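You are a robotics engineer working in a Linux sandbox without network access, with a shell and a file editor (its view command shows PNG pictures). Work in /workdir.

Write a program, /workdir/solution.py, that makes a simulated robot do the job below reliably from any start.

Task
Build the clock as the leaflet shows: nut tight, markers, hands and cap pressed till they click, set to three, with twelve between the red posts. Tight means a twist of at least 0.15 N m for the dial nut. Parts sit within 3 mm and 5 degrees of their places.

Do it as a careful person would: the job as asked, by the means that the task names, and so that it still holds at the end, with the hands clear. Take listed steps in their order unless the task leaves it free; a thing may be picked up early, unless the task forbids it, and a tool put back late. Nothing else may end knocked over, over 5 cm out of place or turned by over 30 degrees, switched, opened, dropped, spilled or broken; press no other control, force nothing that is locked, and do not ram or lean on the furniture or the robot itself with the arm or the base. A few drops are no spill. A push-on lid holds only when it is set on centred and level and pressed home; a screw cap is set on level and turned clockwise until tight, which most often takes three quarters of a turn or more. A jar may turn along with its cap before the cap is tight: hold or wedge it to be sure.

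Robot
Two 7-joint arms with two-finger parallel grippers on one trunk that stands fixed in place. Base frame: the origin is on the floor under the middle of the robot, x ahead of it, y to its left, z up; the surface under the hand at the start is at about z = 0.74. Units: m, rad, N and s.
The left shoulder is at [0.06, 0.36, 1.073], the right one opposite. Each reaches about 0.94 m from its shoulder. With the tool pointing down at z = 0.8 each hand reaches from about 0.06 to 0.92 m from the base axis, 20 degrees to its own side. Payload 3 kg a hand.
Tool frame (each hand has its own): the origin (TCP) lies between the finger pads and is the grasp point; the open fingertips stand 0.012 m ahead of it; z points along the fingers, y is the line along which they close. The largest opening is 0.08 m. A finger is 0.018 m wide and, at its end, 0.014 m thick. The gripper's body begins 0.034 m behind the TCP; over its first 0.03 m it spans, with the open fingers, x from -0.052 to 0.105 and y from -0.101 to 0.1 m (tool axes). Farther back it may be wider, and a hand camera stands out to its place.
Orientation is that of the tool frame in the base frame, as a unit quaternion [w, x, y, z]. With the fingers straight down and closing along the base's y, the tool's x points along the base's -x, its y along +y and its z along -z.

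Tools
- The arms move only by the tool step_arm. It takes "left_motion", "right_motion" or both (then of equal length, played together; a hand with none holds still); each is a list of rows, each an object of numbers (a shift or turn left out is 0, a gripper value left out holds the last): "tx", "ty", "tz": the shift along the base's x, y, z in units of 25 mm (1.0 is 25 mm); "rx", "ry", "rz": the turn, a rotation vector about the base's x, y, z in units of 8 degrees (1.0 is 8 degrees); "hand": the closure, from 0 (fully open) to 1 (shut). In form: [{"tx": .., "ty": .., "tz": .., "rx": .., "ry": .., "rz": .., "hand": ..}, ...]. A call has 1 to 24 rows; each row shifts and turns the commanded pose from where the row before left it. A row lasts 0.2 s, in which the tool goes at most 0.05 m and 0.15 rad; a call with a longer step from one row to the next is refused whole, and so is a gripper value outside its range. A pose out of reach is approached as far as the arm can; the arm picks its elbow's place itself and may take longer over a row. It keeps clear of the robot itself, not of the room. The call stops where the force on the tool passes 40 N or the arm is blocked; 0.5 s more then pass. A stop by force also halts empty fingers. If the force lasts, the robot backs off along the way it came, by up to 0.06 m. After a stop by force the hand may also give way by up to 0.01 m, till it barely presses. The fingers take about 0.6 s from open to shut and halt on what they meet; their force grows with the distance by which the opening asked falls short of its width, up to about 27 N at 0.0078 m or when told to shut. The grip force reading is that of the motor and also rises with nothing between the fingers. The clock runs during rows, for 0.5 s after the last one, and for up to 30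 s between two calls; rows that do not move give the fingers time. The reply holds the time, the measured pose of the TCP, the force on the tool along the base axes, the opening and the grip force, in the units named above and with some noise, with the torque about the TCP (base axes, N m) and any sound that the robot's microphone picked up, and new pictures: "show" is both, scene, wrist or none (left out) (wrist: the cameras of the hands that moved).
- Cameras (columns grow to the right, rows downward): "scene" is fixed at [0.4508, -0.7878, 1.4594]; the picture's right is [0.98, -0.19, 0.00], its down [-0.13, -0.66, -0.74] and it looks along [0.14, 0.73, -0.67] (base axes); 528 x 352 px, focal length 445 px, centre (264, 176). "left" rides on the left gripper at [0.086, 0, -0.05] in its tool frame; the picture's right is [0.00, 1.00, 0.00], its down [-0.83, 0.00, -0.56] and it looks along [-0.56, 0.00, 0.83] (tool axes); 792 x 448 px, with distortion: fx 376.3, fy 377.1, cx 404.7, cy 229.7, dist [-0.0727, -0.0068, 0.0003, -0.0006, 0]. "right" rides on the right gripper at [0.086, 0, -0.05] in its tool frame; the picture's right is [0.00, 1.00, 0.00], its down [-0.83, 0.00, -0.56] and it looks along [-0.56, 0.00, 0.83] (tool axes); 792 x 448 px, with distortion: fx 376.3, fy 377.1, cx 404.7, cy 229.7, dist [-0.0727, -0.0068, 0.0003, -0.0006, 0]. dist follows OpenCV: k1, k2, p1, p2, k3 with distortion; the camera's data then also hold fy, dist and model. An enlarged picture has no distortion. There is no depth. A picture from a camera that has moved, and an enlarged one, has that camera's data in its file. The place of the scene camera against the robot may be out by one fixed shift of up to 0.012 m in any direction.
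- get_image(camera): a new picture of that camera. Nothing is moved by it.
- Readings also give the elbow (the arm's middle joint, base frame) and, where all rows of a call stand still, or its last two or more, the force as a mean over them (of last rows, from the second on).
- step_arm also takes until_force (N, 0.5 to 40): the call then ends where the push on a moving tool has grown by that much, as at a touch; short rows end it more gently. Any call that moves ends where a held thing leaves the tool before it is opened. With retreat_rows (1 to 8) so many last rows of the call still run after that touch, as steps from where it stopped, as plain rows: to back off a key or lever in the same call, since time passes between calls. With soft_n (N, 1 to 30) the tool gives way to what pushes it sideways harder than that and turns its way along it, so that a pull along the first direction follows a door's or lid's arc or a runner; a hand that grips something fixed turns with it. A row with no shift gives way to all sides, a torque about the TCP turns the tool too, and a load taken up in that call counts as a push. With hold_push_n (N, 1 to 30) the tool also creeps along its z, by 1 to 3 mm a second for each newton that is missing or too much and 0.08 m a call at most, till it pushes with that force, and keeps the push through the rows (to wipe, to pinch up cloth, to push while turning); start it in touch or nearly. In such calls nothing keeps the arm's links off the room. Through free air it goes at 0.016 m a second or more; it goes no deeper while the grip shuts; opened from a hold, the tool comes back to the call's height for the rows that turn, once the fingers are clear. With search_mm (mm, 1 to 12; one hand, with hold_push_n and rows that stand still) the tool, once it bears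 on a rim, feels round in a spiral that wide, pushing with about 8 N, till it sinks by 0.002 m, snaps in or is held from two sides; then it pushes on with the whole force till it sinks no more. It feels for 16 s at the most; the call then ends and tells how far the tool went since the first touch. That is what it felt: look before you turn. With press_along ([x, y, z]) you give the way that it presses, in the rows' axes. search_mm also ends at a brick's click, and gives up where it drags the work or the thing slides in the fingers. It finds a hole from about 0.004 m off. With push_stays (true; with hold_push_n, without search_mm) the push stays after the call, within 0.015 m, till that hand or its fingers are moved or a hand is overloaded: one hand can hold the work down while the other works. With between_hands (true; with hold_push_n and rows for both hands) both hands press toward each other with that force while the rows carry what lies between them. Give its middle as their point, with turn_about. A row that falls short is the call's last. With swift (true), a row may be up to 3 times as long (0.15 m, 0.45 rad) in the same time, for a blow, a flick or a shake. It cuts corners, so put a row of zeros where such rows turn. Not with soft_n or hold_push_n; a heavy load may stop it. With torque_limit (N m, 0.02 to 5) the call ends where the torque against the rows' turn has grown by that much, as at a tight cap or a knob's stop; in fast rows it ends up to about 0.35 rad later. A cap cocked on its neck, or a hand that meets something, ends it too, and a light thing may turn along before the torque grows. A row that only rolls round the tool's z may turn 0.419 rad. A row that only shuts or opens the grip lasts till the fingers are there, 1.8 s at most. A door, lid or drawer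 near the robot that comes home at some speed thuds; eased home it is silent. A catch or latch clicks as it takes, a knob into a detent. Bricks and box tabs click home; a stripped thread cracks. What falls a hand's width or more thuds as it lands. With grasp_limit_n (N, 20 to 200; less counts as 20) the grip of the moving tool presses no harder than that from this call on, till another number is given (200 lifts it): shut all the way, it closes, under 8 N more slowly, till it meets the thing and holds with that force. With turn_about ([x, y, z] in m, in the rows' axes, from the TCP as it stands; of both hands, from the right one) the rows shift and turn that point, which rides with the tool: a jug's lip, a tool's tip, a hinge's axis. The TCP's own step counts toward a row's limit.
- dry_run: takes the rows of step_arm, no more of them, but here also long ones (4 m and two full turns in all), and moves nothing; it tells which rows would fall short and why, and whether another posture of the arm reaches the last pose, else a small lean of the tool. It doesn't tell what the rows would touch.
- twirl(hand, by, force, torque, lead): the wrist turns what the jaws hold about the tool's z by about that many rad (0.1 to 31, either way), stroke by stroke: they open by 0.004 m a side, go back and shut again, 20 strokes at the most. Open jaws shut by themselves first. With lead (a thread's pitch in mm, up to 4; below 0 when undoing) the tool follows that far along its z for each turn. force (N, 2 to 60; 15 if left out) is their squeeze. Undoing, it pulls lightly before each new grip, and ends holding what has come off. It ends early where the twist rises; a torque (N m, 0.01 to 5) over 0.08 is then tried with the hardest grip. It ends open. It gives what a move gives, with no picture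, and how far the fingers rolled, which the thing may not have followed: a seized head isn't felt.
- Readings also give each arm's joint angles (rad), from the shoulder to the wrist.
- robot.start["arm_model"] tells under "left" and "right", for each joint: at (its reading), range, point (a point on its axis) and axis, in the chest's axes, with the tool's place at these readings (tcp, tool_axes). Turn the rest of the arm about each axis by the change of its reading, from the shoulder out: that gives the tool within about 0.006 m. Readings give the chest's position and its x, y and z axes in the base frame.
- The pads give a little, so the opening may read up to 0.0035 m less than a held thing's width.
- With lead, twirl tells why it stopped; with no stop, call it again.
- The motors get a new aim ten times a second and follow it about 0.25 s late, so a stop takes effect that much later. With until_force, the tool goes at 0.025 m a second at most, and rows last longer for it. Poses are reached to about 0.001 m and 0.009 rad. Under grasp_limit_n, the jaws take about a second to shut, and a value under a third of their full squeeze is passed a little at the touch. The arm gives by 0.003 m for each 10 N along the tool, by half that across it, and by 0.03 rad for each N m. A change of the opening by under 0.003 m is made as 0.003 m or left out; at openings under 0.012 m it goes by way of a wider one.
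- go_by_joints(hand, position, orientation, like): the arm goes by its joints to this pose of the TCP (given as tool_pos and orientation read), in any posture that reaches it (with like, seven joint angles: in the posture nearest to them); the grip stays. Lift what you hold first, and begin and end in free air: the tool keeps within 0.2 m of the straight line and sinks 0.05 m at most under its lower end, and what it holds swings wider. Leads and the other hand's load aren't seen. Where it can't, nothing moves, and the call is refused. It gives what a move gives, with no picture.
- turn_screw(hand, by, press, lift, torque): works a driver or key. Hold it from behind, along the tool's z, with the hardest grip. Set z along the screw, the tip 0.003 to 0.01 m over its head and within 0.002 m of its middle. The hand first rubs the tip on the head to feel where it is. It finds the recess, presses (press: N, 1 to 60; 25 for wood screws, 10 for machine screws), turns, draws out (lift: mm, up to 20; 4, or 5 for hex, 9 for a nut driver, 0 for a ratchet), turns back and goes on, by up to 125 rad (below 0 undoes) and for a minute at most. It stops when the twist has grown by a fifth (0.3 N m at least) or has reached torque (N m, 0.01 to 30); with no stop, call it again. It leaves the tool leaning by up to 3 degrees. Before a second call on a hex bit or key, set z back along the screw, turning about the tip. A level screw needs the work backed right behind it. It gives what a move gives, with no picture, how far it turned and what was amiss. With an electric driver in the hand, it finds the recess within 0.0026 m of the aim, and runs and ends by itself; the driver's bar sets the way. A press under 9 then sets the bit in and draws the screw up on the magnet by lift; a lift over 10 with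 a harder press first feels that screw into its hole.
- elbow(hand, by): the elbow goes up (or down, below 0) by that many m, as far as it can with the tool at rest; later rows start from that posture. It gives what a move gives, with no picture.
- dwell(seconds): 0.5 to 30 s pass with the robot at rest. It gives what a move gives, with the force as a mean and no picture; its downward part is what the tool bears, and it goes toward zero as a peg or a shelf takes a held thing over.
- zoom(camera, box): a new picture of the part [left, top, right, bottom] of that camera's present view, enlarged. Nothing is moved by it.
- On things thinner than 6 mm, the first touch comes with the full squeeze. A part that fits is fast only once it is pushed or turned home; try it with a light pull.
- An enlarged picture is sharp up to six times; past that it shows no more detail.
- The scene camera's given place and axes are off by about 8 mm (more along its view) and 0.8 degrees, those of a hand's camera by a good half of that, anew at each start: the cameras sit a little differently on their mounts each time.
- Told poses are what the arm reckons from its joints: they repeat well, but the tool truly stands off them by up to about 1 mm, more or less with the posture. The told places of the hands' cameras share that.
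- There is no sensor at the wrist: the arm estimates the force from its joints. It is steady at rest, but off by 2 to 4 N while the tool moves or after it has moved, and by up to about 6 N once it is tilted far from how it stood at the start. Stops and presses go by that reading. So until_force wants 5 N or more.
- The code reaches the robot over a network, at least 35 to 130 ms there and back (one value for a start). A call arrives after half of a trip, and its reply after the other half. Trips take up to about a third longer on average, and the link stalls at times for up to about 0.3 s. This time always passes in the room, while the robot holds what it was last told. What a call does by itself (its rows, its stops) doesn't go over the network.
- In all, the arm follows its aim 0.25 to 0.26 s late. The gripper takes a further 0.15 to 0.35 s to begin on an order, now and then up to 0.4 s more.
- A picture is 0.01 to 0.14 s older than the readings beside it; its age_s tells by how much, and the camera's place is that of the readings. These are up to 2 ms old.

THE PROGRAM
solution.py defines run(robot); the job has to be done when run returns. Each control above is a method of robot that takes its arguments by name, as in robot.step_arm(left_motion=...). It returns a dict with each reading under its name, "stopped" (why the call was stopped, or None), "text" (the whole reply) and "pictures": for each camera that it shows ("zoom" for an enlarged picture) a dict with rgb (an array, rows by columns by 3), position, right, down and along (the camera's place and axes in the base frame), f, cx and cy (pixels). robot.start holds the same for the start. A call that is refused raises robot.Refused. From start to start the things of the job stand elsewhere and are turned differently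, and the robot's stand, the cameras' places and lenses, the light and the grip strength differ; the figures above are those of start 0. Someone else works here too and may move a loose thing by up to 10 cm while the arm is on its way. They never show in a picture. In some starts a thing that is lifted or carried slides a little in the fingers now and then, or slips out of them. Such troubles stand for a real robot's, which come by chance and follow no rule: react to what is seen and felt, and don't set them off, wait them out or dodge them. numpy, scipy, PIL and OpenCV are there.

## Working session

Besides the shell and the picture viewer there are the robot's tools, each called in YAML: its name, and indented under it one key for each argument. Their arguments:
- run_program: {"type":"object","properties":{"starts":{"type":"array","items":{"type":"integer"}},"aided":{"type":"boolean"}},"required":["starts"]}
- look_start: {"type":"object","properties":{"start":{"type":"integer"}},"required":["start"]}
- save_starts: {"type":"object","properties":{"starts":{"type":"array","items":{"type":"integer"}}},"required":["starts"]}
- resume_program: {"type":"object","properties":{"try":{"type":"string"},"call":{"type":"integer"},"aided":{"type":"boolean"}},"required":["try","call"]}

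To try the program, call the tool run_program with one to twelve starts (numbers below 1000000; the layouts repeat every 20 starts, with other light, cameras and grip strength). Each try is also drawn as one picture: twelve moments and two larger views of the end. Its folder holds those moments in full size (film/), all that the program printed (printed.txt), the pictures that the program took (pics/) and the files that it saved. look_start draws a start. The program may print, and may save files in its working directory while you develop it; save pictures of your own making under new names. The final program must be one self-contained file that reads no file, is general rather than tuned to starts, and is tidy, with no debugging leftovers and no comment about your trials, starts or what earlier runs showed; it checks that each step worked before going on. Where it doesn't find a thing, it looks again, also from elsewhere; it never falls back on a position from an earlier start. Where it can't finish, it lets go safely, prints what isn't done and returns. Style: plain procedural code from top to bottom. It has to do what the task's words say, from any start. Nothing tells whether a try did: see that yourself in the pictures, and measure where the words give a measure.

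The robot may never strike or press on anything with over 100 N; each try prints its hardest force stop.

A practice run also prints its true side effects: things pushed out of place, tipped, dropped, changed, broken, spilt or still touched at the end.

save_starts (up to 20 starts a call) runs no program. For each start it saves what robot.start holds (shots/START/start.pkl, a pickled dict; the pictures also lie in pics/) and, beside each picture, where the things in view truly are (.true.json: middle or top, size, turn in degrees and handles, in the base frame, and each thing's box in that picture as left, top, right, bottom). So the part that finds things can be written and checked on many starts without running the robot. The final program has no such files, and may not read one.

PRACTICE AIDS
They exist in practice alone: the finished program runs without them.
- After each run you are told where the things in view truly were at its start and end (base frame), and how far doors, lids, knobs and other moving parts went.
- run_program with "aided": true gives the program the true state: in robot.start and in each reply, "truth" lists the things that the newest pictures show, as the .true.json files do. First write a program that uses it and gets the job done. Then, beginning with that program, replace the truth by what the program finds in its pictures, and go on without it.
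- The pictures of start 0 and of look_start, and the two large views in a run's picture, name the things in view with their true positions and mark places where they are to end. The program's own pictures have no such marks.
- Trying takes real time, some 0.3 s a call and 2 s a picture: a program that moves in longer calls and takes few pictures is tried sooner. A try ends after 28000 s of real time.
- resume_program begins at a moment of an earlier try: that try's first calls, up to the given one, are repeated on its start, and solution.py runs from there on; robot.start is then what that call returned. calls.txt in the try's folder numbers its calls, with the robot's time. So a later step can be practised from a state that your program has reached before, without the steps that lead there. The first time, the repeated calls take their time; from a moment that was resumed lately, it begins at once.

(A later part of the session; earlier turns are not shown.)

```bash
cd /workdir/dev; cat p3_find.py p4_handle.py
```

```text
# ---------------------------------------------------------------- finding things

def middle_of(part, pose):
    return place(pose, -part.height / 2 * UP)


def turned(pose, angles):
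    return [pose @ upright((0, 0, 0), angle) for angle in angles]


def tinted(tint, red, yellow):
    """Whether colours, given as the logarithms of red over green and green over blue, have this tint."""
    if tint == "red":
        return (red > 0.55) & (yellow < 0.3)
    return yellow > 0.5 if tint == "gold" else np.maximum(np.abs(red), np.abs(yellow)) < 0.17


def tint_fits(view, name, pose):
    part = PARTS[name]
    depth = 0 if lean_of(pose) < 20 * DEG else part.height / 2
    face = np.vstack([ring(part.bore + share * (part.radius - part.bore), -depth, 16) for share in (0.3, 0.5, 0.7)])
    light, red, yellow = colour(view, place(pose, face[:, :3]))
    bright = np.percentile(view.shade[::8, ::8].mean(2), 85)
    return tinted(part.tint, red, yellow) and (part.tint != "dark" or light < bright - 0.3)


def find_patches(view, name, z):
    """The places at the height z where a picture has a patch of a part's tint and size, best first."""
    part = PARTS[name]
    points, shade, clear = plan_view(view, z, MM)
    shade = cv2.GaussianBlur(shade, (0, 0), 1)
    size = part.radius / MM
    alike = tinted(part.tint, shade[..., 0] - shade[..., 1], shade[..., 1] - shade[..., 2]) & (clear > 0)
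    if part.tint == "dark":
        alike &= cv2.morphologyEx(shade.mean(2), cv2.MORPH_BLACKHAT, np.ones((4 * int(size) + 1,) * 2, np.uint8)) > 0.25
    alike = np.float32(alike)
    scores = cv2.GaussianBlur(alike, (0, 0), 0.6 * size) - cv2.GaussianBlur(alike, (0, 0), 1.5 * size)
    return peaks(points, scores, 0.28, 2 * int(size) + 1)


def resting_poses(part, middle):
    """The ways in which a part may lie with its middle at this point."""
    pose, pivot = frame(middle + part.height / 2 * UP), -part.height / 2 * UP
    leans = (15, 30, 45, 60, 75, 90, 105) if part.height > 5 * MM else (12, 24, 36)
    return [pose, tipped(pose, [np.pi, 0, 0], pivot)] + [tipped(pose, lean * DEG * axis, pivot) for lean in leans
                                                          for axis in heading(np.arange(0, 360, 15) * DEG)]


def fit_stray(views, name, rough):
    """A part in any attitude near a point, from two pictures. Returns its pose and the share of its outline that was seen."""
    part = PARTS[name]
    body = SimpleNamespace(**{**vars(part), "blade": ()})
    outline, best, best_seen = partial(round_outline, body), frame(rough), 0.0
    ray = unit(rough - views[0].camera[:3, 3])
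    middle = middle_of(part, search(views[:1], outline, resting_poses(part, rough)[::5], 12 * MM, MM)[0])
    axes = [3 * ray, 0.3 * views[0].camera[:3, 0]]
    middle = middle_of(part, search(views[1:], outline, resting_poses(part, middle)[::5], 8 * MM, 0.5 * MM, axes)[0])
    tries = [search(views, outline, [frame(up * UP) @ pose for up in (-1.2 * MM, 0, 1.2 * MM)], 2.4 * MM, 0.6 * MM)
             for pose in resting_poses(part, middle)]
    for pose, _ in sorted(tries, key=lambda item: -item[1])[:8]:
        pose = fit(views, outline, pose, doubts(MM, MM, lean=8 * DEG, axes=pose[:3, :3]))[0]
        if len(part.blade):
            pose = search(views, partial(round_outline, part), turned(pose, np.arange(0, 360, 2) * DEG), 0, 0.7 * MM)[0]
        doubt = doubts(MM, MM, 3 * DEG * bool(len(part.blade)), 5 * DEG, axes=pose[:3, :3])
        pose, seen = fit(views, partial(round_outline, part), pose, doubt, 0.6 * MM)
        if seen > best_seen:
            best, best_seen = pose, seen
    return best, best_seen


def find_parts(view, name, z=None):
    """The poses of all upright parts of this kind that a picture shows, best first."""
    part, found = PARTS[name], []
    outline = partial(round_outline, part)
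    z = W.table + part.top if z is None else z
    for centre in circles(view, z, part.radius - 0.4 * part.bevel)[:60]:
        pose = upright(centre)
        if not tint_fits(view, name, pose):
            continue
        if len(part.blade):
            pose = search([view], outline, turned(pose, np.arange(0, 360, 2) * DEG), 0, 0.7 * MM)[0]
        pose, seen = fit([view], outline, pose, doubts(MM, yaw=3 * DEG * bool(len(part.blade)),
                                                       ray=along_ray(view, centre, W.mount_doubt[view.hand])))
        if seen > 0.7 and all(apart(pose[:3, 3], other[:3, 3]) > part.radius for _, other in found):
            found.append((seen, pose))
    return [pose for _, pose in sorted(found, key=lambda item: -item[0])]


def find_panel(view, z):
    """The panel by its circle of holes, or None."""
    points, shade, clear = plan_view(view, z, MM)
    light = shade[..., 2]
    depth = cv2.morphologyEx(light, cv2.MORPH_BLACKHAT, np.ones((13, 13), np.uint8)) * clear
    holes = peaks(points, cv2.GaussianBlur(depth, (0, 0), 1.5), 0.5, 13)[:200]
    best, best_seen = None, 0.5
    for centre in holes:
        spokes = (holes - centre)[np.abs(np.linalg.norm(holes - centre, axis=1) - HOLE_CIRCLE) < 5 * MM]
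        votes = np.exp(12j * bearing(spokes.T)).sum()
        if abs(votes) > 5:
            poses = turned(upright(centre, np.angle(votes) / 12), np.array([-30, 0, 30]) * DEG)
            pose = search([view], panel_outline, poses, 3 * MM, 1.5 * MM)[0]
            pose, seen = fit([view], panel_outline, pose, doubts(5 * MM, 10 * MM, 3 * DEG), 4 * MM)
            if seen > best_seen:
                best, best_seen = pose, seen
    return best


def find_cradle(view):
    """The cradle by its red posts, with x toward the side between them, or None."""
    points, shade, clear = plan_view(view, W.table + 45 * MM, MM)
    red = np.float32((shade[..., 0] - shade[..., 1] > 0.6) & (shade[..., 1] - shade[..., 2] < 0.25)) * clear
    posts = peaks(points, cv2.GaussianBlur(red, (0, 0), 9), 0.45, 41)[:6]
    spacing, best, best_seen = POST[0] + POST[1], None, 0.45
    for a in posts:
        for b in posts:
            if abs(apart(a, b) - spacing) < 20 * MM:
                yaw = bearing(b - a) - np.pi / 2
                centre = np.r_[((a + b - spacing * heading(yaw)) / 2)[:2], W.table]
                poses = turned(upright(centre, yaw), np.arange(-5, 6) * DEG)
                pose = search([view], cradle_outline, poses, 14 * MM, MM)[0]
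                pose, seen = fit([view], cradle_outline, pose, doubts(2 * MM, 2 * MM, 2 * DEG), 1.5 * MM)
                if seen > best_seen:
                    best, best_seen = pose, seen
    return best


def leaning(pose, angles, count=12):
    """A pose and the same one tipped by each angle to all sides, about the middle of the movement's case."""
    middle = frame((0, 0, CASE_HEIGHT / 2))
    return [pose] + [pose @ middle @ frame(rotation=turn(angle * axis)) @ inverse(middle)
                     for angle in angles for axis in heading(np.arange(count) * 2 * np.pi / count)]


def find_movements(view):
    """Places where a dark case with a brass shaft over it may stand, best first."""
    points, shade, clear = plan_view(view, W.table + 20 * MM, MM)
    light = shade.mean(2)
    bright = cv2.dilate(cv2.GaussianBlur(light, (0, 0), 5), np.ones((91, 91), np.uint8))
    dark = np.float32((light < bright - 0.55) & (np.abs(shade[..., 0] - shade[..., 2]) < 0.22)) * clear
    scores = cv2.GaussianBlur(dark, (0, 0), 14) - cv2.GaussianBlur(dark, (0, 0), 45)
    found = []
    for centre in peaks(points, scores, 0.22, 51)[:5]:
        poses = turned(upright(np.r_[centre[:2], W.table + BOARD]), np.arange(0, 90, 5) * DEG)
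        pose, score = search([view], case_outline, poses, 12 * MM, 2 * MM)
        if score > 0.3:
            found.append((score, pose))
    return [pose for _, pose in sorted(found, key=lambda item: -item[0])]


def fit_movement(views, rough):
    """The movement, level or tipped, with x toward its hanger, and the share of its outline that was seen."""
    best, best_seen = rough, 0.0
    for lift in (-8 * MM, -2 * MM, 4 * MM):
        poses = leaning(frame(lift * UP) @ rough, np.arange(6, 32, 6) * DEG, 16)
        pose = search(views, case_outline, poses, 12 * MM, 2 * MM)[0]
        pose = search(views, case_outline, turned(pose, np.arange(0, 90, 3) * DEG), 4 * MM, 2 * MM)[0]
        pose = fit(views, case_outline, pose, doubts(3 * MM, 3 * MM, 5 * DEG, 5 * DEG), 5 * MM)[0]
        pose = search(views, movement_outline, turned(pose, np.arange(4) * np.pi / 2), 0, MM)[0]
        pose, seen = fit(views, movement_outline, pose, doubts(2 * MM, 2 * MM, 3 * DEG, 3 * DEG), 1.5 * MM)
        if seen > best_seen:
            best, best_seen = pose, seen
    return best, best_seen


# ---------------------------------------------------------------- calibrating the hand cameras

def solve_mount(views, outlines, marks, size_known):
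    """The camera's true place on the hand, from upright round marks seen at several turns of the wrist.
    Returns the marks' true places and how closely the pictures agree."""
    def group(eye):
        return np.vstack([carried(frame(mark), outline(eye - mark)) for outline, mark in zip(outlines, marks)])

    def moved(x):
        return marks + np.c_[x[7:].reshape(-1, 2), np.full(len(marks), x[6])]

    def misses(x):
        for view in views:
            view.camera = view.tool @ W.mount[hand] @ nudge(x)
        places = moved(x)
        off = [(project(view, places[index]) - pixel) / pixels_per_metre(view, places[index])
               for view, index, pixel in sightings]
        rise, growth = places[0, 2] - height, np.sqrt(places.var(0).sum()) - size
        known = [rise, 10 * growth] if size_known else [5 * rise]
        return np.r_[np.ravel(off), 1e-3 * x, known] / MM

    hand, size, height, spread = views[0].hand, np.sqrt(marks.var(0).sum()), marks[0, 2], np.inf
    for span in (24 * MM, 2 * MM):
        sightings = []
        for view in views:
            shift = search([view], group, [frame()], span, span / 12)[0][:3, 3]
            for index, (outline, mark) in enumerate(zip(outlines, marks)):
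                pose = search([view], outline, [frame(mark + shift)], 2 * MM + span / 8, 0.5 * MM)[0]
                pose, seen = fit([view], outline, pose, doubts(2 * MM, ray=along_ray(view, mark, span / 2)))
                if seen > 0.6:
                    sightings.append((view, index, project(view, pose[:3, 3])))
        if len(sightings) < 0.6 * len(views) * len(marks):
            return marks, np.inf
        x = least_squares(misses, np.zeros(7 + 2 * len(marks)), loss="soft_l1", f_scale=0.3, x_scale=MM).x
        spread = np.percentile(np.abs(misses(x)[:2 * len(sightings)]), 85) * MM
        marks = moved(x)
        W.mount[hand] = W.mount[hand] @ nudge(x)
    return marks, spread


# ---------------------------------------------------------------- getting about and looking around

CARRY = 140 * MM  # the height above the table at which the tool travels
PARKING = {"left": (0.5, 0.35, 1.2), "right": (0.36, -0.44, 1.05)}
LOOKOUTS = {"left": ((0.53, 0.17, 1.02, 22), (0.42, 0.17, 1.02, 22), (0.6, 0.2, 1.02, 15), (0.48, -0.04, 1.04, 22)),
            "right": ((0.51, -0.3, 1.08, 22), (0.42, -0.33, 1.02, 22), (0.6, -0.35, 1.02, 15), (0.48, -0.1, 1.04, 22))}
CALIBRATION_VIEWS = ((-70, 12, 0.22), (0, -8, 0.27), (0, 18, 0.2), (80, 25, 0.2), (160, 12, 0.22))  # yaw, pitch, range


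def other(hand):
    return HANDS[hand == "left"]


def rise(hand):
    """Straight up to the travelling height."""
    for _ in range(2):
        short = W.table + CARRY - W.aim[hand][2]
        if short > 3 * MM:
            lift(hand, short, 0.2)


def swing(hand, goal):
    """Turns the tool on the spot by the last joint alone, and sets the elbow upright over the arm."""
    joints, angle = reading(hand, "joint angles"), azimuth(hand, goal)
    like = [-SIDE[hand] * angle, joints[1], 0.0, joints[3], 0.0, joints[5], SIDE[hand] * (goal[3] - angle)]
    x, y, z, w = Rotation.from_matrix(tool_frame(goal)[:3, :3]).as_quat().tolist()
    try:
        reply = note(W.robot.go_by_joints(hand=hand, position=goal[:3].tolist(), orientation=[w, x, y, z],
                                          like=[float(joint) for joint in like]))
    except W.robot.Refused:
        print("   swing refused", hand, goal, joints)
        move(hand, goal)
        return
    W.aim[hand] = goal.copy()
    if reply["stopped"]:
        W.aim[hand] = pose_now(hand)
        raise Trouble(f"a turn was stopped: {reply['stopped']}")


def cross(hand, goal):
    """A move high above the table. Big turns by rows would swing the elbow out, so they are left to the wrist."""
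    unturned = goal.copy()
    unturned[3] = W.aim[hand][3] + azimuth(hand, goal) - azimuth(hand, W.aim[hand])
    small = abs(goal[3] - unturned[3]) < 50 * DEG
    if small or np.abs(unturned - W.aim[hand]).max() > 2 * MM:
        move(hand, goal if small else unturned)
    if abs(reading(hand, "joint angles")[2]) > 0.3:
        high = raised(goal, max(0.0, W.table + 0.22 - goal[2]))
        move(hand, raised(W.aim[hand], high[2] - goal[2]))
        swing(hand, high)
        move(hand, goal)
    elif not small:
        swing(hand, goal)


def park(hand):
    goal = pose_at(PARKING[hand])
    if np.abs(W.aim[hand] - goal).max() > 0.02:
        rise(hand)
        cross(hand, goal)


def travel(hand, goal):
    """Up, across and down to a tool pose, with the other hand out of the way."""
    park(other(hand))
    if apart(goal, W.aim[hand]) > 15 * MM or np.abs(goal[3:] - W.aim[hand][3:]).max() > 10 * DEG:
        rise(hand)
        cross(hand, raised(goal, max(0.0, W.table + CARRY - goal[2])))
        if goal[2] > W.table + CARRY - MM:
            return
    move(hand, goal)


def lookout(hand, index):
    *position, pitch = LOOKOUTS[hand][index]
    return pose_at(position, 0.0, pitch * DEG)


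def look_around(hand):
    """Yields wide pictures of the table: the latest ones first, then new ones from place after place."""
    yield from sorted(W.views[::-1], key=lambda view: view.hand != hand)[:4]
    for looker in (hand, other(hand)):
        for index in range(len(LOOKOUTS[looker])):
            travel(looker, lookout(looker, index))
            W.views.append(wide_view(looker))
            yield W.views[-1]


def calibration_marks(view):
    """The panel's holes for the right camera, the markers in their rack for the left one."""
    if view.hand == "right":
        panel = find_panel(view, W.table + PANEL_ON_BLOCK)
        if panel is None:
            return [], []
        panel[:3, 3] = on_level(view, project(view, panel[:3, 3]), W.table + PANEL_ON_BLOCK)
        outlines = [partial(hole_outline, hole_kind(hour)) for hour in range(12)]
        return outlines, place(panel, hole_places())
    markers = [(name, pose) for name in ("small marker", "large marker") for pose in find_parts(view, name)]
    middle = np.median([pose[:3, 3] for _, pose in markers] or [np.zeros(3)], 0)
    markers = [(name, pose) for name, pose in markers if apart(pose[:3, 3], middle) < 0.13]
    if len(markers) < 6:
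        return [], []
    pixels = project(view, [pose[:3, 3] for _, pose in markers])
    return ([partial(round_outline, PARTS[name]) for name, _ in markers],
            on_level(view, pixels, W.table + PARTS["small marker"].top))


def calibrate(hand):
    """Finds how a camera really sits on its hand, by looking at the same marks from all round."""
    for index in (0, 1, 0, 2, 3):
        W.mount[hand] = W.told_mount[hand]
        travel(hand, lookout(hand, index))
        overview = wide_view(hand)
        outlines, marks = calibration_marks(overview)
        if not outlines:
            continue
        views = []
        for yaw, pitch, distance in CALIBRATION_VIEWS:
            yaw = yaw if hand == "right" else -yaw - 20
            travel(hand, viewpoint(hand, np.mean(marks, 0), distance, yaw * DEG, pitch * DEG))
            views.append(close_view(hand, marks, 25 * MM))
        marks, spread = solve_mount(views, outlines, marks, size_known=hand == "right")
        if spread < 0.5 * MM:
            W.mount_doubt[hand] = 1.5 * MM
            overview.camera = overview.tool @ W.mount[hand]
            W.views.append(overview)
            if hand == "right":
                W.table = marks[0, 2] - PANEL_ON_BLOCK
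            return
    raise Trouble(f"the {hand} camera could not be calibrated")


# ---------------------------------------------------------------- gripping and feeling

def touch_down(hand, z, force=6.0, step=1.0 * MM):
    """Lowers the tool slowly to the height z. Returns whether it touched something on the way."""
    goal = raised(W.aim[hand], z - W.aim[hand][2])
    return play(lines({hand: goal}, step / 0.2), until_force=force) is not None


def grip(hand, width):
    """Shuts the jaws. Returns whether they stand as on a thing of this width."""
    set_jaws(hand, 0)
    return width - 4.5 * MM < opening(hand) < width + 1.5 * MM


def hold(hand, name, pose):
    """Notes that the jaws have gripped a thing that stands at this pose."""
    W.held = SimpleNamespace(hand=hand, name=name, pose=inverse(tool_now(hand)) @ pose, opening=opening(hand),
                             give=1.3 * MM if name == "rubber washer" else 2.5 * MM, spoiled=False)


def let_go(room=10 * MM):
    hand, W.held = W.held.hand, None
    set_jaws(hand, opening(hand) + room)
    lift(hand, 30 * MM)


def push(hand, force, seconds=1.6, **options):
    """Presses along the tool with this force."""
    note(W.robot.step_arm(**{hand + "_motion": [row()] * round(seconds / 0.2)}, hold_push_n=force, **options))
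    W.aim[hand] = pose_now(hand)


def clearance(pose, floor):
    """How far the hand's body and camera stay from the clock and from a level floor at this tool pose."""
    body = [(x, y, -34) for x in (-33, -11, 11, 33) for y in np.linspace(-101, 101, 15)]
    camera = [(x, y, -34) for x in (-52, 52, 70, 88, 105) for y in (-40, -20, 0, 20, 40)]
    points = place(tool_frame(pose), np.array(body + camera) * MM)
    local = place(inverse(W.cradle), points)
    level = np.abs(local[:, :2]).max(1)
    return min(points[:, 2].min() - floor, *(np.maximum(level - half, local[:, 2] - top).min()
                                             for half, top in ((103 * MM, 64 * MM), (82 * MM, 70 * MM), (14 * MM, 98 * MM))))


def yaw_choices(hand, position, yaws):
    """The given yaws and their full turns that the wrist can take at this place, nearest to neutral first."""
    choices = [wrap(yaw) + turns * 2 * np.pi for yaw in yaws for turns in (-1, 0, 1)]
    return sorted((yaw for yaw in choices if spare_roll(hand, pose_at(position, yaw)) > 8 * DEG), key=abs)
```

```bash
cd /workdir/dev; sed -n 375,385p p1_base.py; sed -n 1,22p p2_vision.py | cut -c1-200; cat p6_parts.py p9_run.py
```

```text
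    W.cradle = W.movement = W.panel = W.held = W.lost = None
    W.views, W.failed_grips, W.homes, W.filled, W.panel_seated = [], [], {}, set(), False
    W.aim, W.lens, W.told_mount, W.mount, W.mount_doubt = {}, {}, {}, {}, {}
    for hand in HANDS:
        picture = robot.start["pictures"][hand]
        W.aim[hand] = tool_pose(tool_now(hand), 0.0)
        W.lens[hand] = SimpleNamespace(f=picture["f"], centre=np.array([picture["cx"], picture["cy"]]),
                                       k1=picture["dist"][0], k2=picture["dist"][1],
                                       size=np.array(picture["rgb"].shape[1::-1], float))
        W.told_mount[hand] = inverse(tool_now(hand)) @ told_camera(picture)
        W.mount[hand], W.mount_doubt[hand] = W.told_mount[hand], 8 * MM


# ---------------------------------------------------------------- outlines
# An outline is a function of the eye's place in a thing's frame. It gives rows of points on the
# thing's visible edges, each followed by the edge's direction.

def ring(radius, z, count=48, centre=(0, 0)):
    angles = (np.arange(count) + 0.5) * 2 * np.pi / count
    return np.c_[radius * heading(angles) + [centre[0], centre[1], z], heading(angles + np.pi / 2)]


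def segment(a, b, count=8):
    a, b = np.array(a, float), np.array(b, float)
    return np.c_[np.linspace(a, b, count + 2)[1:-1], np.tile(unit(b - a), (count, 1))]


def carried(pose, edges):
    return np.c_[place(pose, edges[:, :3]), edges[:, 3:] @ pose[:3, :3].T]


def facing(edges, eye):
    """Which points of an anticlockwise level edge have their outer side toward the eye."""


# ---------------------------------------------------------------- finding and picking up the round parts

def part_size(part):
    return part.blade[-1][0] if len(part.blade) else part.radius


def part_doubts(part, level, height):
    return doubts(level, height, 3 * DEG if len(part.blade) else 0.0)


def part_corners(part, pose, margin=0.0):
    """Points round a part's body and round the end of its pin."""
    rings = [ring(part.radius + margin, z, 12) for z in (margin, -part.height - margin)]
    return place(pose, np.vstack(rings + [ring(part.pin_radius, -part.height - part.pin, 12)])[:, :3])


def hide_part(view, part, pose, margin=MM):
    hide(view, part_corners(part, pose, margin))
    if len(part.blade):
        hide(view, place(pose, [(x, side * (y + margin), -part.height) for x, y in [(0, 4 * MM), *part.blade] for side in (-1, 1)]))


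def over_clock(point, half=PANEL_HALF):
    return np.abs(place(inverse(W.panel), point)[:2]).max() < half


def examine(hand, name, spot):
    """Looks from two sides for a part that lies in any way near a spot. Returns its pose, or None."""
    part, views = PARTS[name], []
    inward = np.clip(bearing(W.cradle[:3, 3] - spot), -45 * DEG, 45 * DEG)
    for yaw in (inward - 45 * DEG, inward + 45 * DEG):
        pose = viewpoint(hand, spot, 0.2, yaw, 15 * DEG)
        hand = hand if spare_reach(hand, pose) > 0 or views else other(hand)
        travel(hand, viewpoint(hand, spot, 0.2, yaw, 15 * DEG))
        views.append(close_view(hand, spot, part_size(part) + 18 * MM))
    pose, seen = fit_stray(views, name, spot)
    tint = all(tint_fits(view, name, pose) for view in views)
    print("   stray", name, spot * 1000, middle_of(part, pose) * 1000, round(lean_of(pose) / DEG), round(bearing(-pose[:, 2]) / DEG), round(seen, 2), tint)
    return pose if seen > 0.7 and tint else None


def strays(hand, name, view, near):
    """Yields the poses of parts that have fallen or been moved, beginning with those nearest to a point."""
    part = PARTS[name]
    on_panel = W.panel[2, 3] + part.height / 2
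    spots = [middle_of(part, pose) for pose in find_parts(view, name, on_panel + part.height / 2 + part.pin)]
    spots = [spot for spot in spots if over_clock(spot)]
    for spot in find_patches(view, name, W.table + BOARD + part.height):
        higher = on_level(view, project(view, spot), on_panel)
        spots.append(higher if W.panel_seated and over_clock(higher) else spot)
    done = [(hole_point(hour), 11 * MM) for hour in W.filled]
    done += [(W.panel[:3, 3], 25 * MM)] * (name in ("large marker", "small marker", "minute hand"))
    for spot in sorted(spots, key=lambda spot: apart(spot, near))[:12 + len(done)]:
        if spot[0] < W.cradle[0, 3] + 135 * MM and all(apart(spot, point) > reach for point, reach in done + W.dismissed):
            W.dismissed.append((spot, 10 * MM))
            pose = examine(hand, name, spot)
            if pose is not None and all(apart(pose[:3, 3], point) > 4 * MM for point, _ in done):
                yield pose


def sightings(name, hand):
    """Yields rough poses of loose parts of this kind: near where one was lost or put, then as laid out, then anywhere."""
    spot, W.lost, W.dismissed, views = W.lost, None, [], []
    for yaw in (0, 45 * DEG, -45 * DEG) if spot is not None else ():
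        pose = viewpoint(hand, np.r_[spot[:2], W.table + 30 * MM], 0.27, yaw, 22 * DEG)
        if spare_reach(hand, pose) > 0:
            travel(hand, pose)
            view = wide_view(hand)
            yield from (pose for pose in strays(hand, name, view, spot))
    for view in look_around(hand):
        views.append(view)
        yield from sorted(find_parts(view, name), key=lambda pose: apart(pose[:3, 3], shoulder(hand)))
    for view in views:
        yield from strays(view.hand, name, view, W.cradle[:3, 3] if spot is None else spot)


def measure_part(hand, name, rough, yaw):
    """Comes down over an upright part, looking at it from two heights. Returns its pose, or None if it is not there."""
    part, pose, views = PARTS[name], rough, []
    outline = partial(round_outline, part)
    for height, span in ((max(W.table + CARRY - rough[2, 3], 80 * MM), 12 * MM), (FINGERTIP + 22 * MM, 6 * MM)):
        travel(hand, pose_at(pose[:3, 3] + height * UP, yaw))
        views.append(close_view(hand, place(pose, [(0, 0, 0), (part_size(part), 0, 0)]), part.radius + span + 4 * MM))
        pose = search(views[-1:], outline, [pose], span, 0.5 * MM)[0]
        doubt = part_doubts(part, MM, 0) + doubts(ray=along_ray(views[-1], pose[:3, 3], 3 * MM))
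        pose, seen = fit(views[-1:], outline, pose, doubt)
        if seen < 0.5:
            print("   not there", name, pose[:3, 3] * 1000, round(seen, 2))
            return None
    pose, seen = fit(views, outline, pose, part_doubts(part, 2 * MM, 3 * MM), 2 * MM)
    print("   part", name, pose[:3, 3] * 1000, round(seen, 2))
    return pose if seen > (0.7 if len(part.blade) else 0.6) and any(tint_fits(view, name, pose) for view in views) else None


def is_upright(part, pose):
    return lean_of(pose) < 9 * DEG or (part.bore and not len(part.blade) and lean_of(pose) > 171 * DEG)


def grip_pose(part, pose, yaw, pitch=0.0):
    """The tool pose for gripping a part. A lying one is taken at the pads' edge, so that its foot stands out."""
    if is_upright(part, pose) and not pitch:
        return pose_at(middle_of(part, pose) + (part.height / 2 + FINGERTIP - part.grip) * UP, yaw)
    goal = pose_at(np.zeros(3), yaw, pitch)
    axes, middle = tool_frame(goal)[:3, :3], middle_of(part, pose)
    x = -7 * MM * np.sign(pitch) if pitch else -5.5 * MM * (pose[:3, 2] @ axes[:, 0])
    above = middle[2] - part_corners(part, pose)[:, 2].min() - min(MM, part.height / 8)
    depth = (min(above, 8 * MM) - (9 * MM - abs(x)) * abs(np.sin(pitch))) / np.cos(pitch)
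    goal[:3] = middle - axes @ [x, 0, FINGERTIP - depth]
    return goal


def finger_room(part, pose, yaw):
    """How far the open fingers stay from the clock's side or, on top of it, from what is mounted there."""
    middle = middle_of(part, pose)
    fingers = [middle + side * (part.radius + 12 * MM) * heading(yaw + np.pi / 2) for side in (-1, 1)]
    if not over_clock(middle):
        return min(np.abs(place(inverse(W.cradle), finger)[:2]).max() for finger in fingers) - POST[1] - 9 * MM
    things = [(hole_point(hour), PARTS[hole_kind(hour)].radius) for hour in W.filled] + [(W.panel[:3, 3], 11 * MM)]
    return min(apart(finger, point) - radius - 11 * MM for finger in fingers for point, radius in things)


def plan_grip(hand, name, pose, pointing=None):
    """The best yaw and pitch of the tool for gripping a part, or None if the hand cannot get at it."""
    part, position, options = PARTS[name], pose[:3, 3], []
    floor = part_corners(part, pose)[:, 2].min()
    blade, lying = bearing(pose[:, 0]), 9 * DEG < lean_of(pose) < 171 * DEG
    best_yaw = blade if len(part.blade) else bearing(-pose[:, 2]) if lying else 0.0
    for yaw in yaw_choices(hand, position, best_yaw + np.arange(0, 360, 180 if len(part.blade) else 15) * DEG):
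        cost = abs(yaw) + 20 * sum(np.cos(2 * (yaw - tried)) > 0.7 for point, tried in W.failed_grips if apart(point, position) < 8 * MM)
        if lying and not len(part.blade):
            cost += {0: 0, 180: 5, 90: 9, 270: 9}.get(round((yaw - best_yaw) / DEG) % 360, 12)
        if pointing is not None and not yaw_choices(hand, W.cradle[:3, 3], [yaw + pointing - blade]):
            cost += 30
        for pitch in np.array([0, 15, -15, 30, 40]) * DEG:
            goal = grip_pose(part, pose, yaw, pitch)
            short = max(0, 4 * MM - clearance(goal, floor)) + max(0, -finger_room(part, pose, yaw))
            if spare_reach(hand, goal) > 5 * MM:
                options.append((cost + 5 * short / MM + 13 * bool(pitch) + abs(pitch), yaw, pitch))
    return min(options)[1:] if options else None


def take_part(hand, name, pose, goal):
    """Comes down on a part with open jaws, grips it and lifts it."""
    part = PARTS[name]
    move(hand, raised(goal, part.grip + 5 * MM), 0.1)
    touched = touch_down(hand, goal[2], step=2 * MM)
    if touched and part.height > 5 * MM:
        lift(hand, 0.7 * MM)
    if pose_now(hand)[2] < goal[2] + part.grip / 2:
        set_jaws(hand, 2 * part.radius - 3 * MM if name == "rubber washer" else 0)
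    if not min(2 * part.radius, part.height + part.pin + 20 * MM * bool(part.bore)) - 3 * MM < opening(hand) < 2 * part.radius + 4 * MM:
        W.failed_grips.append((pose[:3, 3], goal[3]))
        W.lost = pose[:3, 3]
        raise Trouble(f"the {name} could not be gripped")
    hold(hand, name, pose)
    W.held.pose[1, 3] -= middle_of(part, W.held.pose)[1]
    print("   grip", W.held.pose[:3, 3] * 1000, round(goal[3] / DEG), touched)
    move(hand, raised(W.aim[hand], 10 * MM), 0.025)
    rise(hand)


def set_down():
    """Stands the held part on a free spot, as upright as the wrist can manage, to be taken anew. Washers and hands go back
    where they were laid out. The others go on the panel's near edge, where the hand has room to lean far over."""
    hand, name, held = W.held.hand, W.held.name, W.held.pose
    part, pitch = PARTS[name], np.arctan2(held[0, 2], -held[2, 2])
    if W.panel_seated and part.height > 5 * MM and not len(part.blade):
        panel = square(W.panel)
        spot = place(panel, [-81 * MM, SIDE[hand] * 52 * MM, 0])
        pitch = 90 * DEG if abs(pitch) > 100 * DEG and abs(wrap(pitch - 140 * DEG)) < 90 * DEG else pitch * (pitch > -45 * DEG)
        yaw = bearing(panel[:, 0]) - SIDE[hand] * np.pi * (pitch > 20 * DEG)
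    else:
        home = W.homes.get(name, upright(place(square(W.cradle), [-0.15, 0, part.height])))
        spot, pitch = place(home, -part.height * UP), np.clip(pitch, -20 * DEG, 40 * DEG)
        yaws = bearing(home[:, 0]) + np.array([0, np.pi]) if len(part.blade) else np.arange(0, 360, 30) * DEG
        yaw = max(yaw_choices(hand, spot, yaws), key=lambda yaw: min(clearance(pose_at(spot + 10 * MM * UP, yaw, pitch), 0), 4 * MM))
    goal = pose_at(np.zeros(3), yaw, pitch)
    pose = tool_frame(goal) @ held
    goal[:3] = spot - np.r_[middle_of(part, pose)[:2], part_corners(part, pose)[:, 2].min()]
    above = np.r_[goal[:2], W.table + CARRY]
    travel(hand, pose_at(above, yaw))
    move(hand, pose_at(above, yaw, pitch))
    move(hand, raised(goal, 12 * MM), 0.1)
    touch_down(hand, goal[2] - 5 * MM, step=1.5 * MM)
    print("   set down", round(pitch / DEG), (pose_now(hand) - goal)[:3] * 1000)
    let_go()
    rise(hand)
    move(hand, pose_at(W.aim[hand][:3], yaw))
    W.lost = spot


def try_to_take(name, hand, pose, pointing):
    """Takes a sighted part. If it lies badly or out of this hand's reach, it is set down in a better way instead."""
    part = PARTS[name]
    taker = hand if plan_grip(hand, name, pose, pointing) else other(hand)
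    plan = plan_grip(taker, name, pose, pointing)
    if plan is None:
        return
    yaw, pitch = plan
    set_jaws(taker, 2 * part.radius + 10 * MM)
    direct = is_upright(part, pose) and not pitch
    if direct:
        rough = upright(middle_of(part, pose) + part.height / 2 * UP, bearing(pose[:, 0]))
        pose = measure_part(taker, name, rough, yaw)
        if pose is None:
            return
        yaw += wrap(bearing(pose[:, 0]) - bearing(rough[:, 0]))
        if not over_clock(pose[:3, 3], POST[1]):
            W.homes.setdefault(name, pose)
    else:
        print("   plan", taker, round(yaw / DEG), round(pitch / DEG))
        above = np.r_[grip_pose(part, pose, yaw, pitch)[:2], W.table + CARRY]
        travel(taker, pose_at(above, yaw))
        move(taker, pose_at(above, yaw, pitch))
    take_part(taker, name, pose, grip_pose(part, pose, yaw, pitch))
    if abs(W.held.pose[1, 2]) > 0.2 and not len(part.blade):
        W.held.pose = inverse(tool_now(taker)) @ frame(middle_of(part, tool_now(taker) @ W.held.pose) + part.height / 2 * UP)
    if taker != hand or not direct:
        set_down()


def fetch(name, hand, pointing=None):
    """Gets a part of this kind upright into the hand, unless it is still there from an earlier attempt."""
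    if W.held is not None and W.held.spoiled:
        set_down()
    missing = []
    for _ in range(8):
        for pose in sightings(name, hand) if W.held is None else ():
            if all(apart(pose[:3, 3], point) > 5 * MM for point in missing):
                for view in W.views:
                    hide_part(view, PARTS[name], pose, 4 * MM)
                try_to_take(name, hand, pose, pointing)
                if W.held is None and W.lost is None:
                    missing.append(pose[:3, 3])
                    W.views.clear()
                break
        else:
            break
    if W.held is None:
        raise Trouble(f"the {name} was not found")


def fit_held(view, part, pose, across, along, tip=0.0):
    """Fits a part between the pads, given how far it may be off across and along the fingers and how far tipped."""
    doubt = np.diag([across, 0.4 * MM, along, 0, tip, 3 * DEG * bool(len(part.blade))]) @ np.kron(np.eye(2), view.tool[:3, :3].T)
    return fit([view], partial(round_outline, part), pose, doubt, 1.5 * MM, 0.35)


def fit_slid(view, part, expected, tips):
    """Fits a part that has slid along the fingers and may have tipped by one of these angles."""
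    axes = view.tool[:3, :3]
    poses = [frame(slide * axes[:, 2]) @ tipped(expected, tip * axes[:, 1], -part.height / 2 * UP)
             for tip in tips for slide in np.arange(-3 * MM, 9 * MM, 0.4 * MM)]
    pose = search([view], partial(round_outline, part), poses, 0.4 * MM, 0.4 * MM, [axes[:, 1], np.zeros(3)])[0]
    return fit_held(view, part, pose, 0.5 * MM, 2 * MM, 5 * DEG * (len(tips) > 1))


def measure_held(view):
    """Measures again how the part sits in the jaws, and masks it in the picture."""
    name, expected = W.held.name, view.tool @ W.held.pose
    part = PARTS[name]
    pose, seen = fit_held(view, part, expected, 2 * MM, 0.1 * MM)
    off = (pose - expected)[:3, 3] @ view.tool[:3, 0]
    pose[:3, 3] -= off / 2 * view.tool[:3, 0]
    print("   held", round(off * 1000, 2), (inverse(view.tool) @ pose)[:3, 3] * 1000, round(seen, 2))
    seen *= abs(off) < 2 * MM
    for tips, margin in (([0.0], 0.1), (np.arange(-24, 25, 4) * DEG, 0.2)):
        if seen < 0.6:
            slid, slid_seen = fit_slid(view, part, expected, tips)
            print("   SLID?", view.tool[:3, :3].T @ (middle_of(part, slid) - middle_of(part, expected)) * 1000, round(lean_of(slid) / DEG), round(slid_seen, 2))
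            if slid_seen > max(seen + margin, 0.55):
                pose, seen = slid, slid_seen
    if seen < 0.35 or not tint_fits(view, name, pose):
        W.held.spoiled = True
        raise Trouble(f"the {name} is not to be made out in the fingers")
    W.held.pose = inverse(view.tool) @ pose
    hide_part(view, part, pose)


def tool_with(position, yaw):
    """The tool pose at this yaw that has the held part upright, with the middle of its foot at a position."""
    pose = pose_at(np.zeros(3), yaw)
    axis = (tool_frame(pose) @ W.held.pose)[:3, 2]
    pose[4:] = np.cross(axis, UP)[:2] / np.sinc(np.arccos(np.clip(axis[2], -1, 1)) / np.pi)
    pose[:3] = position - place(tool_frame(pose) @ W.held.pose, [0, 0, -PARTS[W.held.name].height])
    return pose


def held_point():
    return place(tool_now(W.held.hand), W.held.pose[:3, 3])


# ---------------------------------------------------------------- the job

def regroup():
    """After a trouble: the hands up, keeping what they still hold, and a fresh look at where the clock stands."""
    rest()
    W.views.clear()
    for hand in HANDS:
        follow_wrist(hand)
        if W.aim[hand][2] < W.table + CARRY - 3 * MM and (W.held is None or W.held.hand != hand):
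            set_jaws(hand, min(opening(hand) + 6 * MM, FULL_OPENING))
        rise(hand)
        if np.abs(W.aim[hand][4:]).max() > 30 * DEG:
            move(hand, pose_at(W.aim[hand][:3], W.aim[hand][3]))
    if W.cradle is not None:
        measure_cradle(W.held.hand if W.held else hand_for(W.cradle[:3, 3] + 0.1 * UP))


def persist(name, step):
    """Tries a step until it has worked. Returns whether it has."""
    W.clicks = 0
    for W.attempt in range(6):
        try:
            if W.attempt:
                regroup()
            step()
            return True
        except (Trouble, W.robot.Refused) as trouble:
            print(f"TROUBLE {name}: {trouble}")
    return False


STEPS = [("calibrating the right camera", partial(calibrate, "right")),
         ("calibrating the left camera", partial(calibrate, "left")),
         ("movement", seat_movement),
         ("rubber washer", partial(fit_washer, "rubber washer")),
         ("panel", seat_panel),
         ("brass washer", partial(fit_washer, "brass washer")),
         ("dial nut", tighten_nut),
         *[(f"large marker {count + 1}", partial(set_marker, "large marker")) for count in range(4)],
         *[(f"small marker {count + 1}", partial(set_marker, "small marker")) for count in range(8)],
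         ("hour hand", partial(fit_hand, "hour hand", "right", 3)),
         ("minute hand", partial(fit_hand, "minute hand", "left", 0)),
         ("cap", fit_cap)]
```

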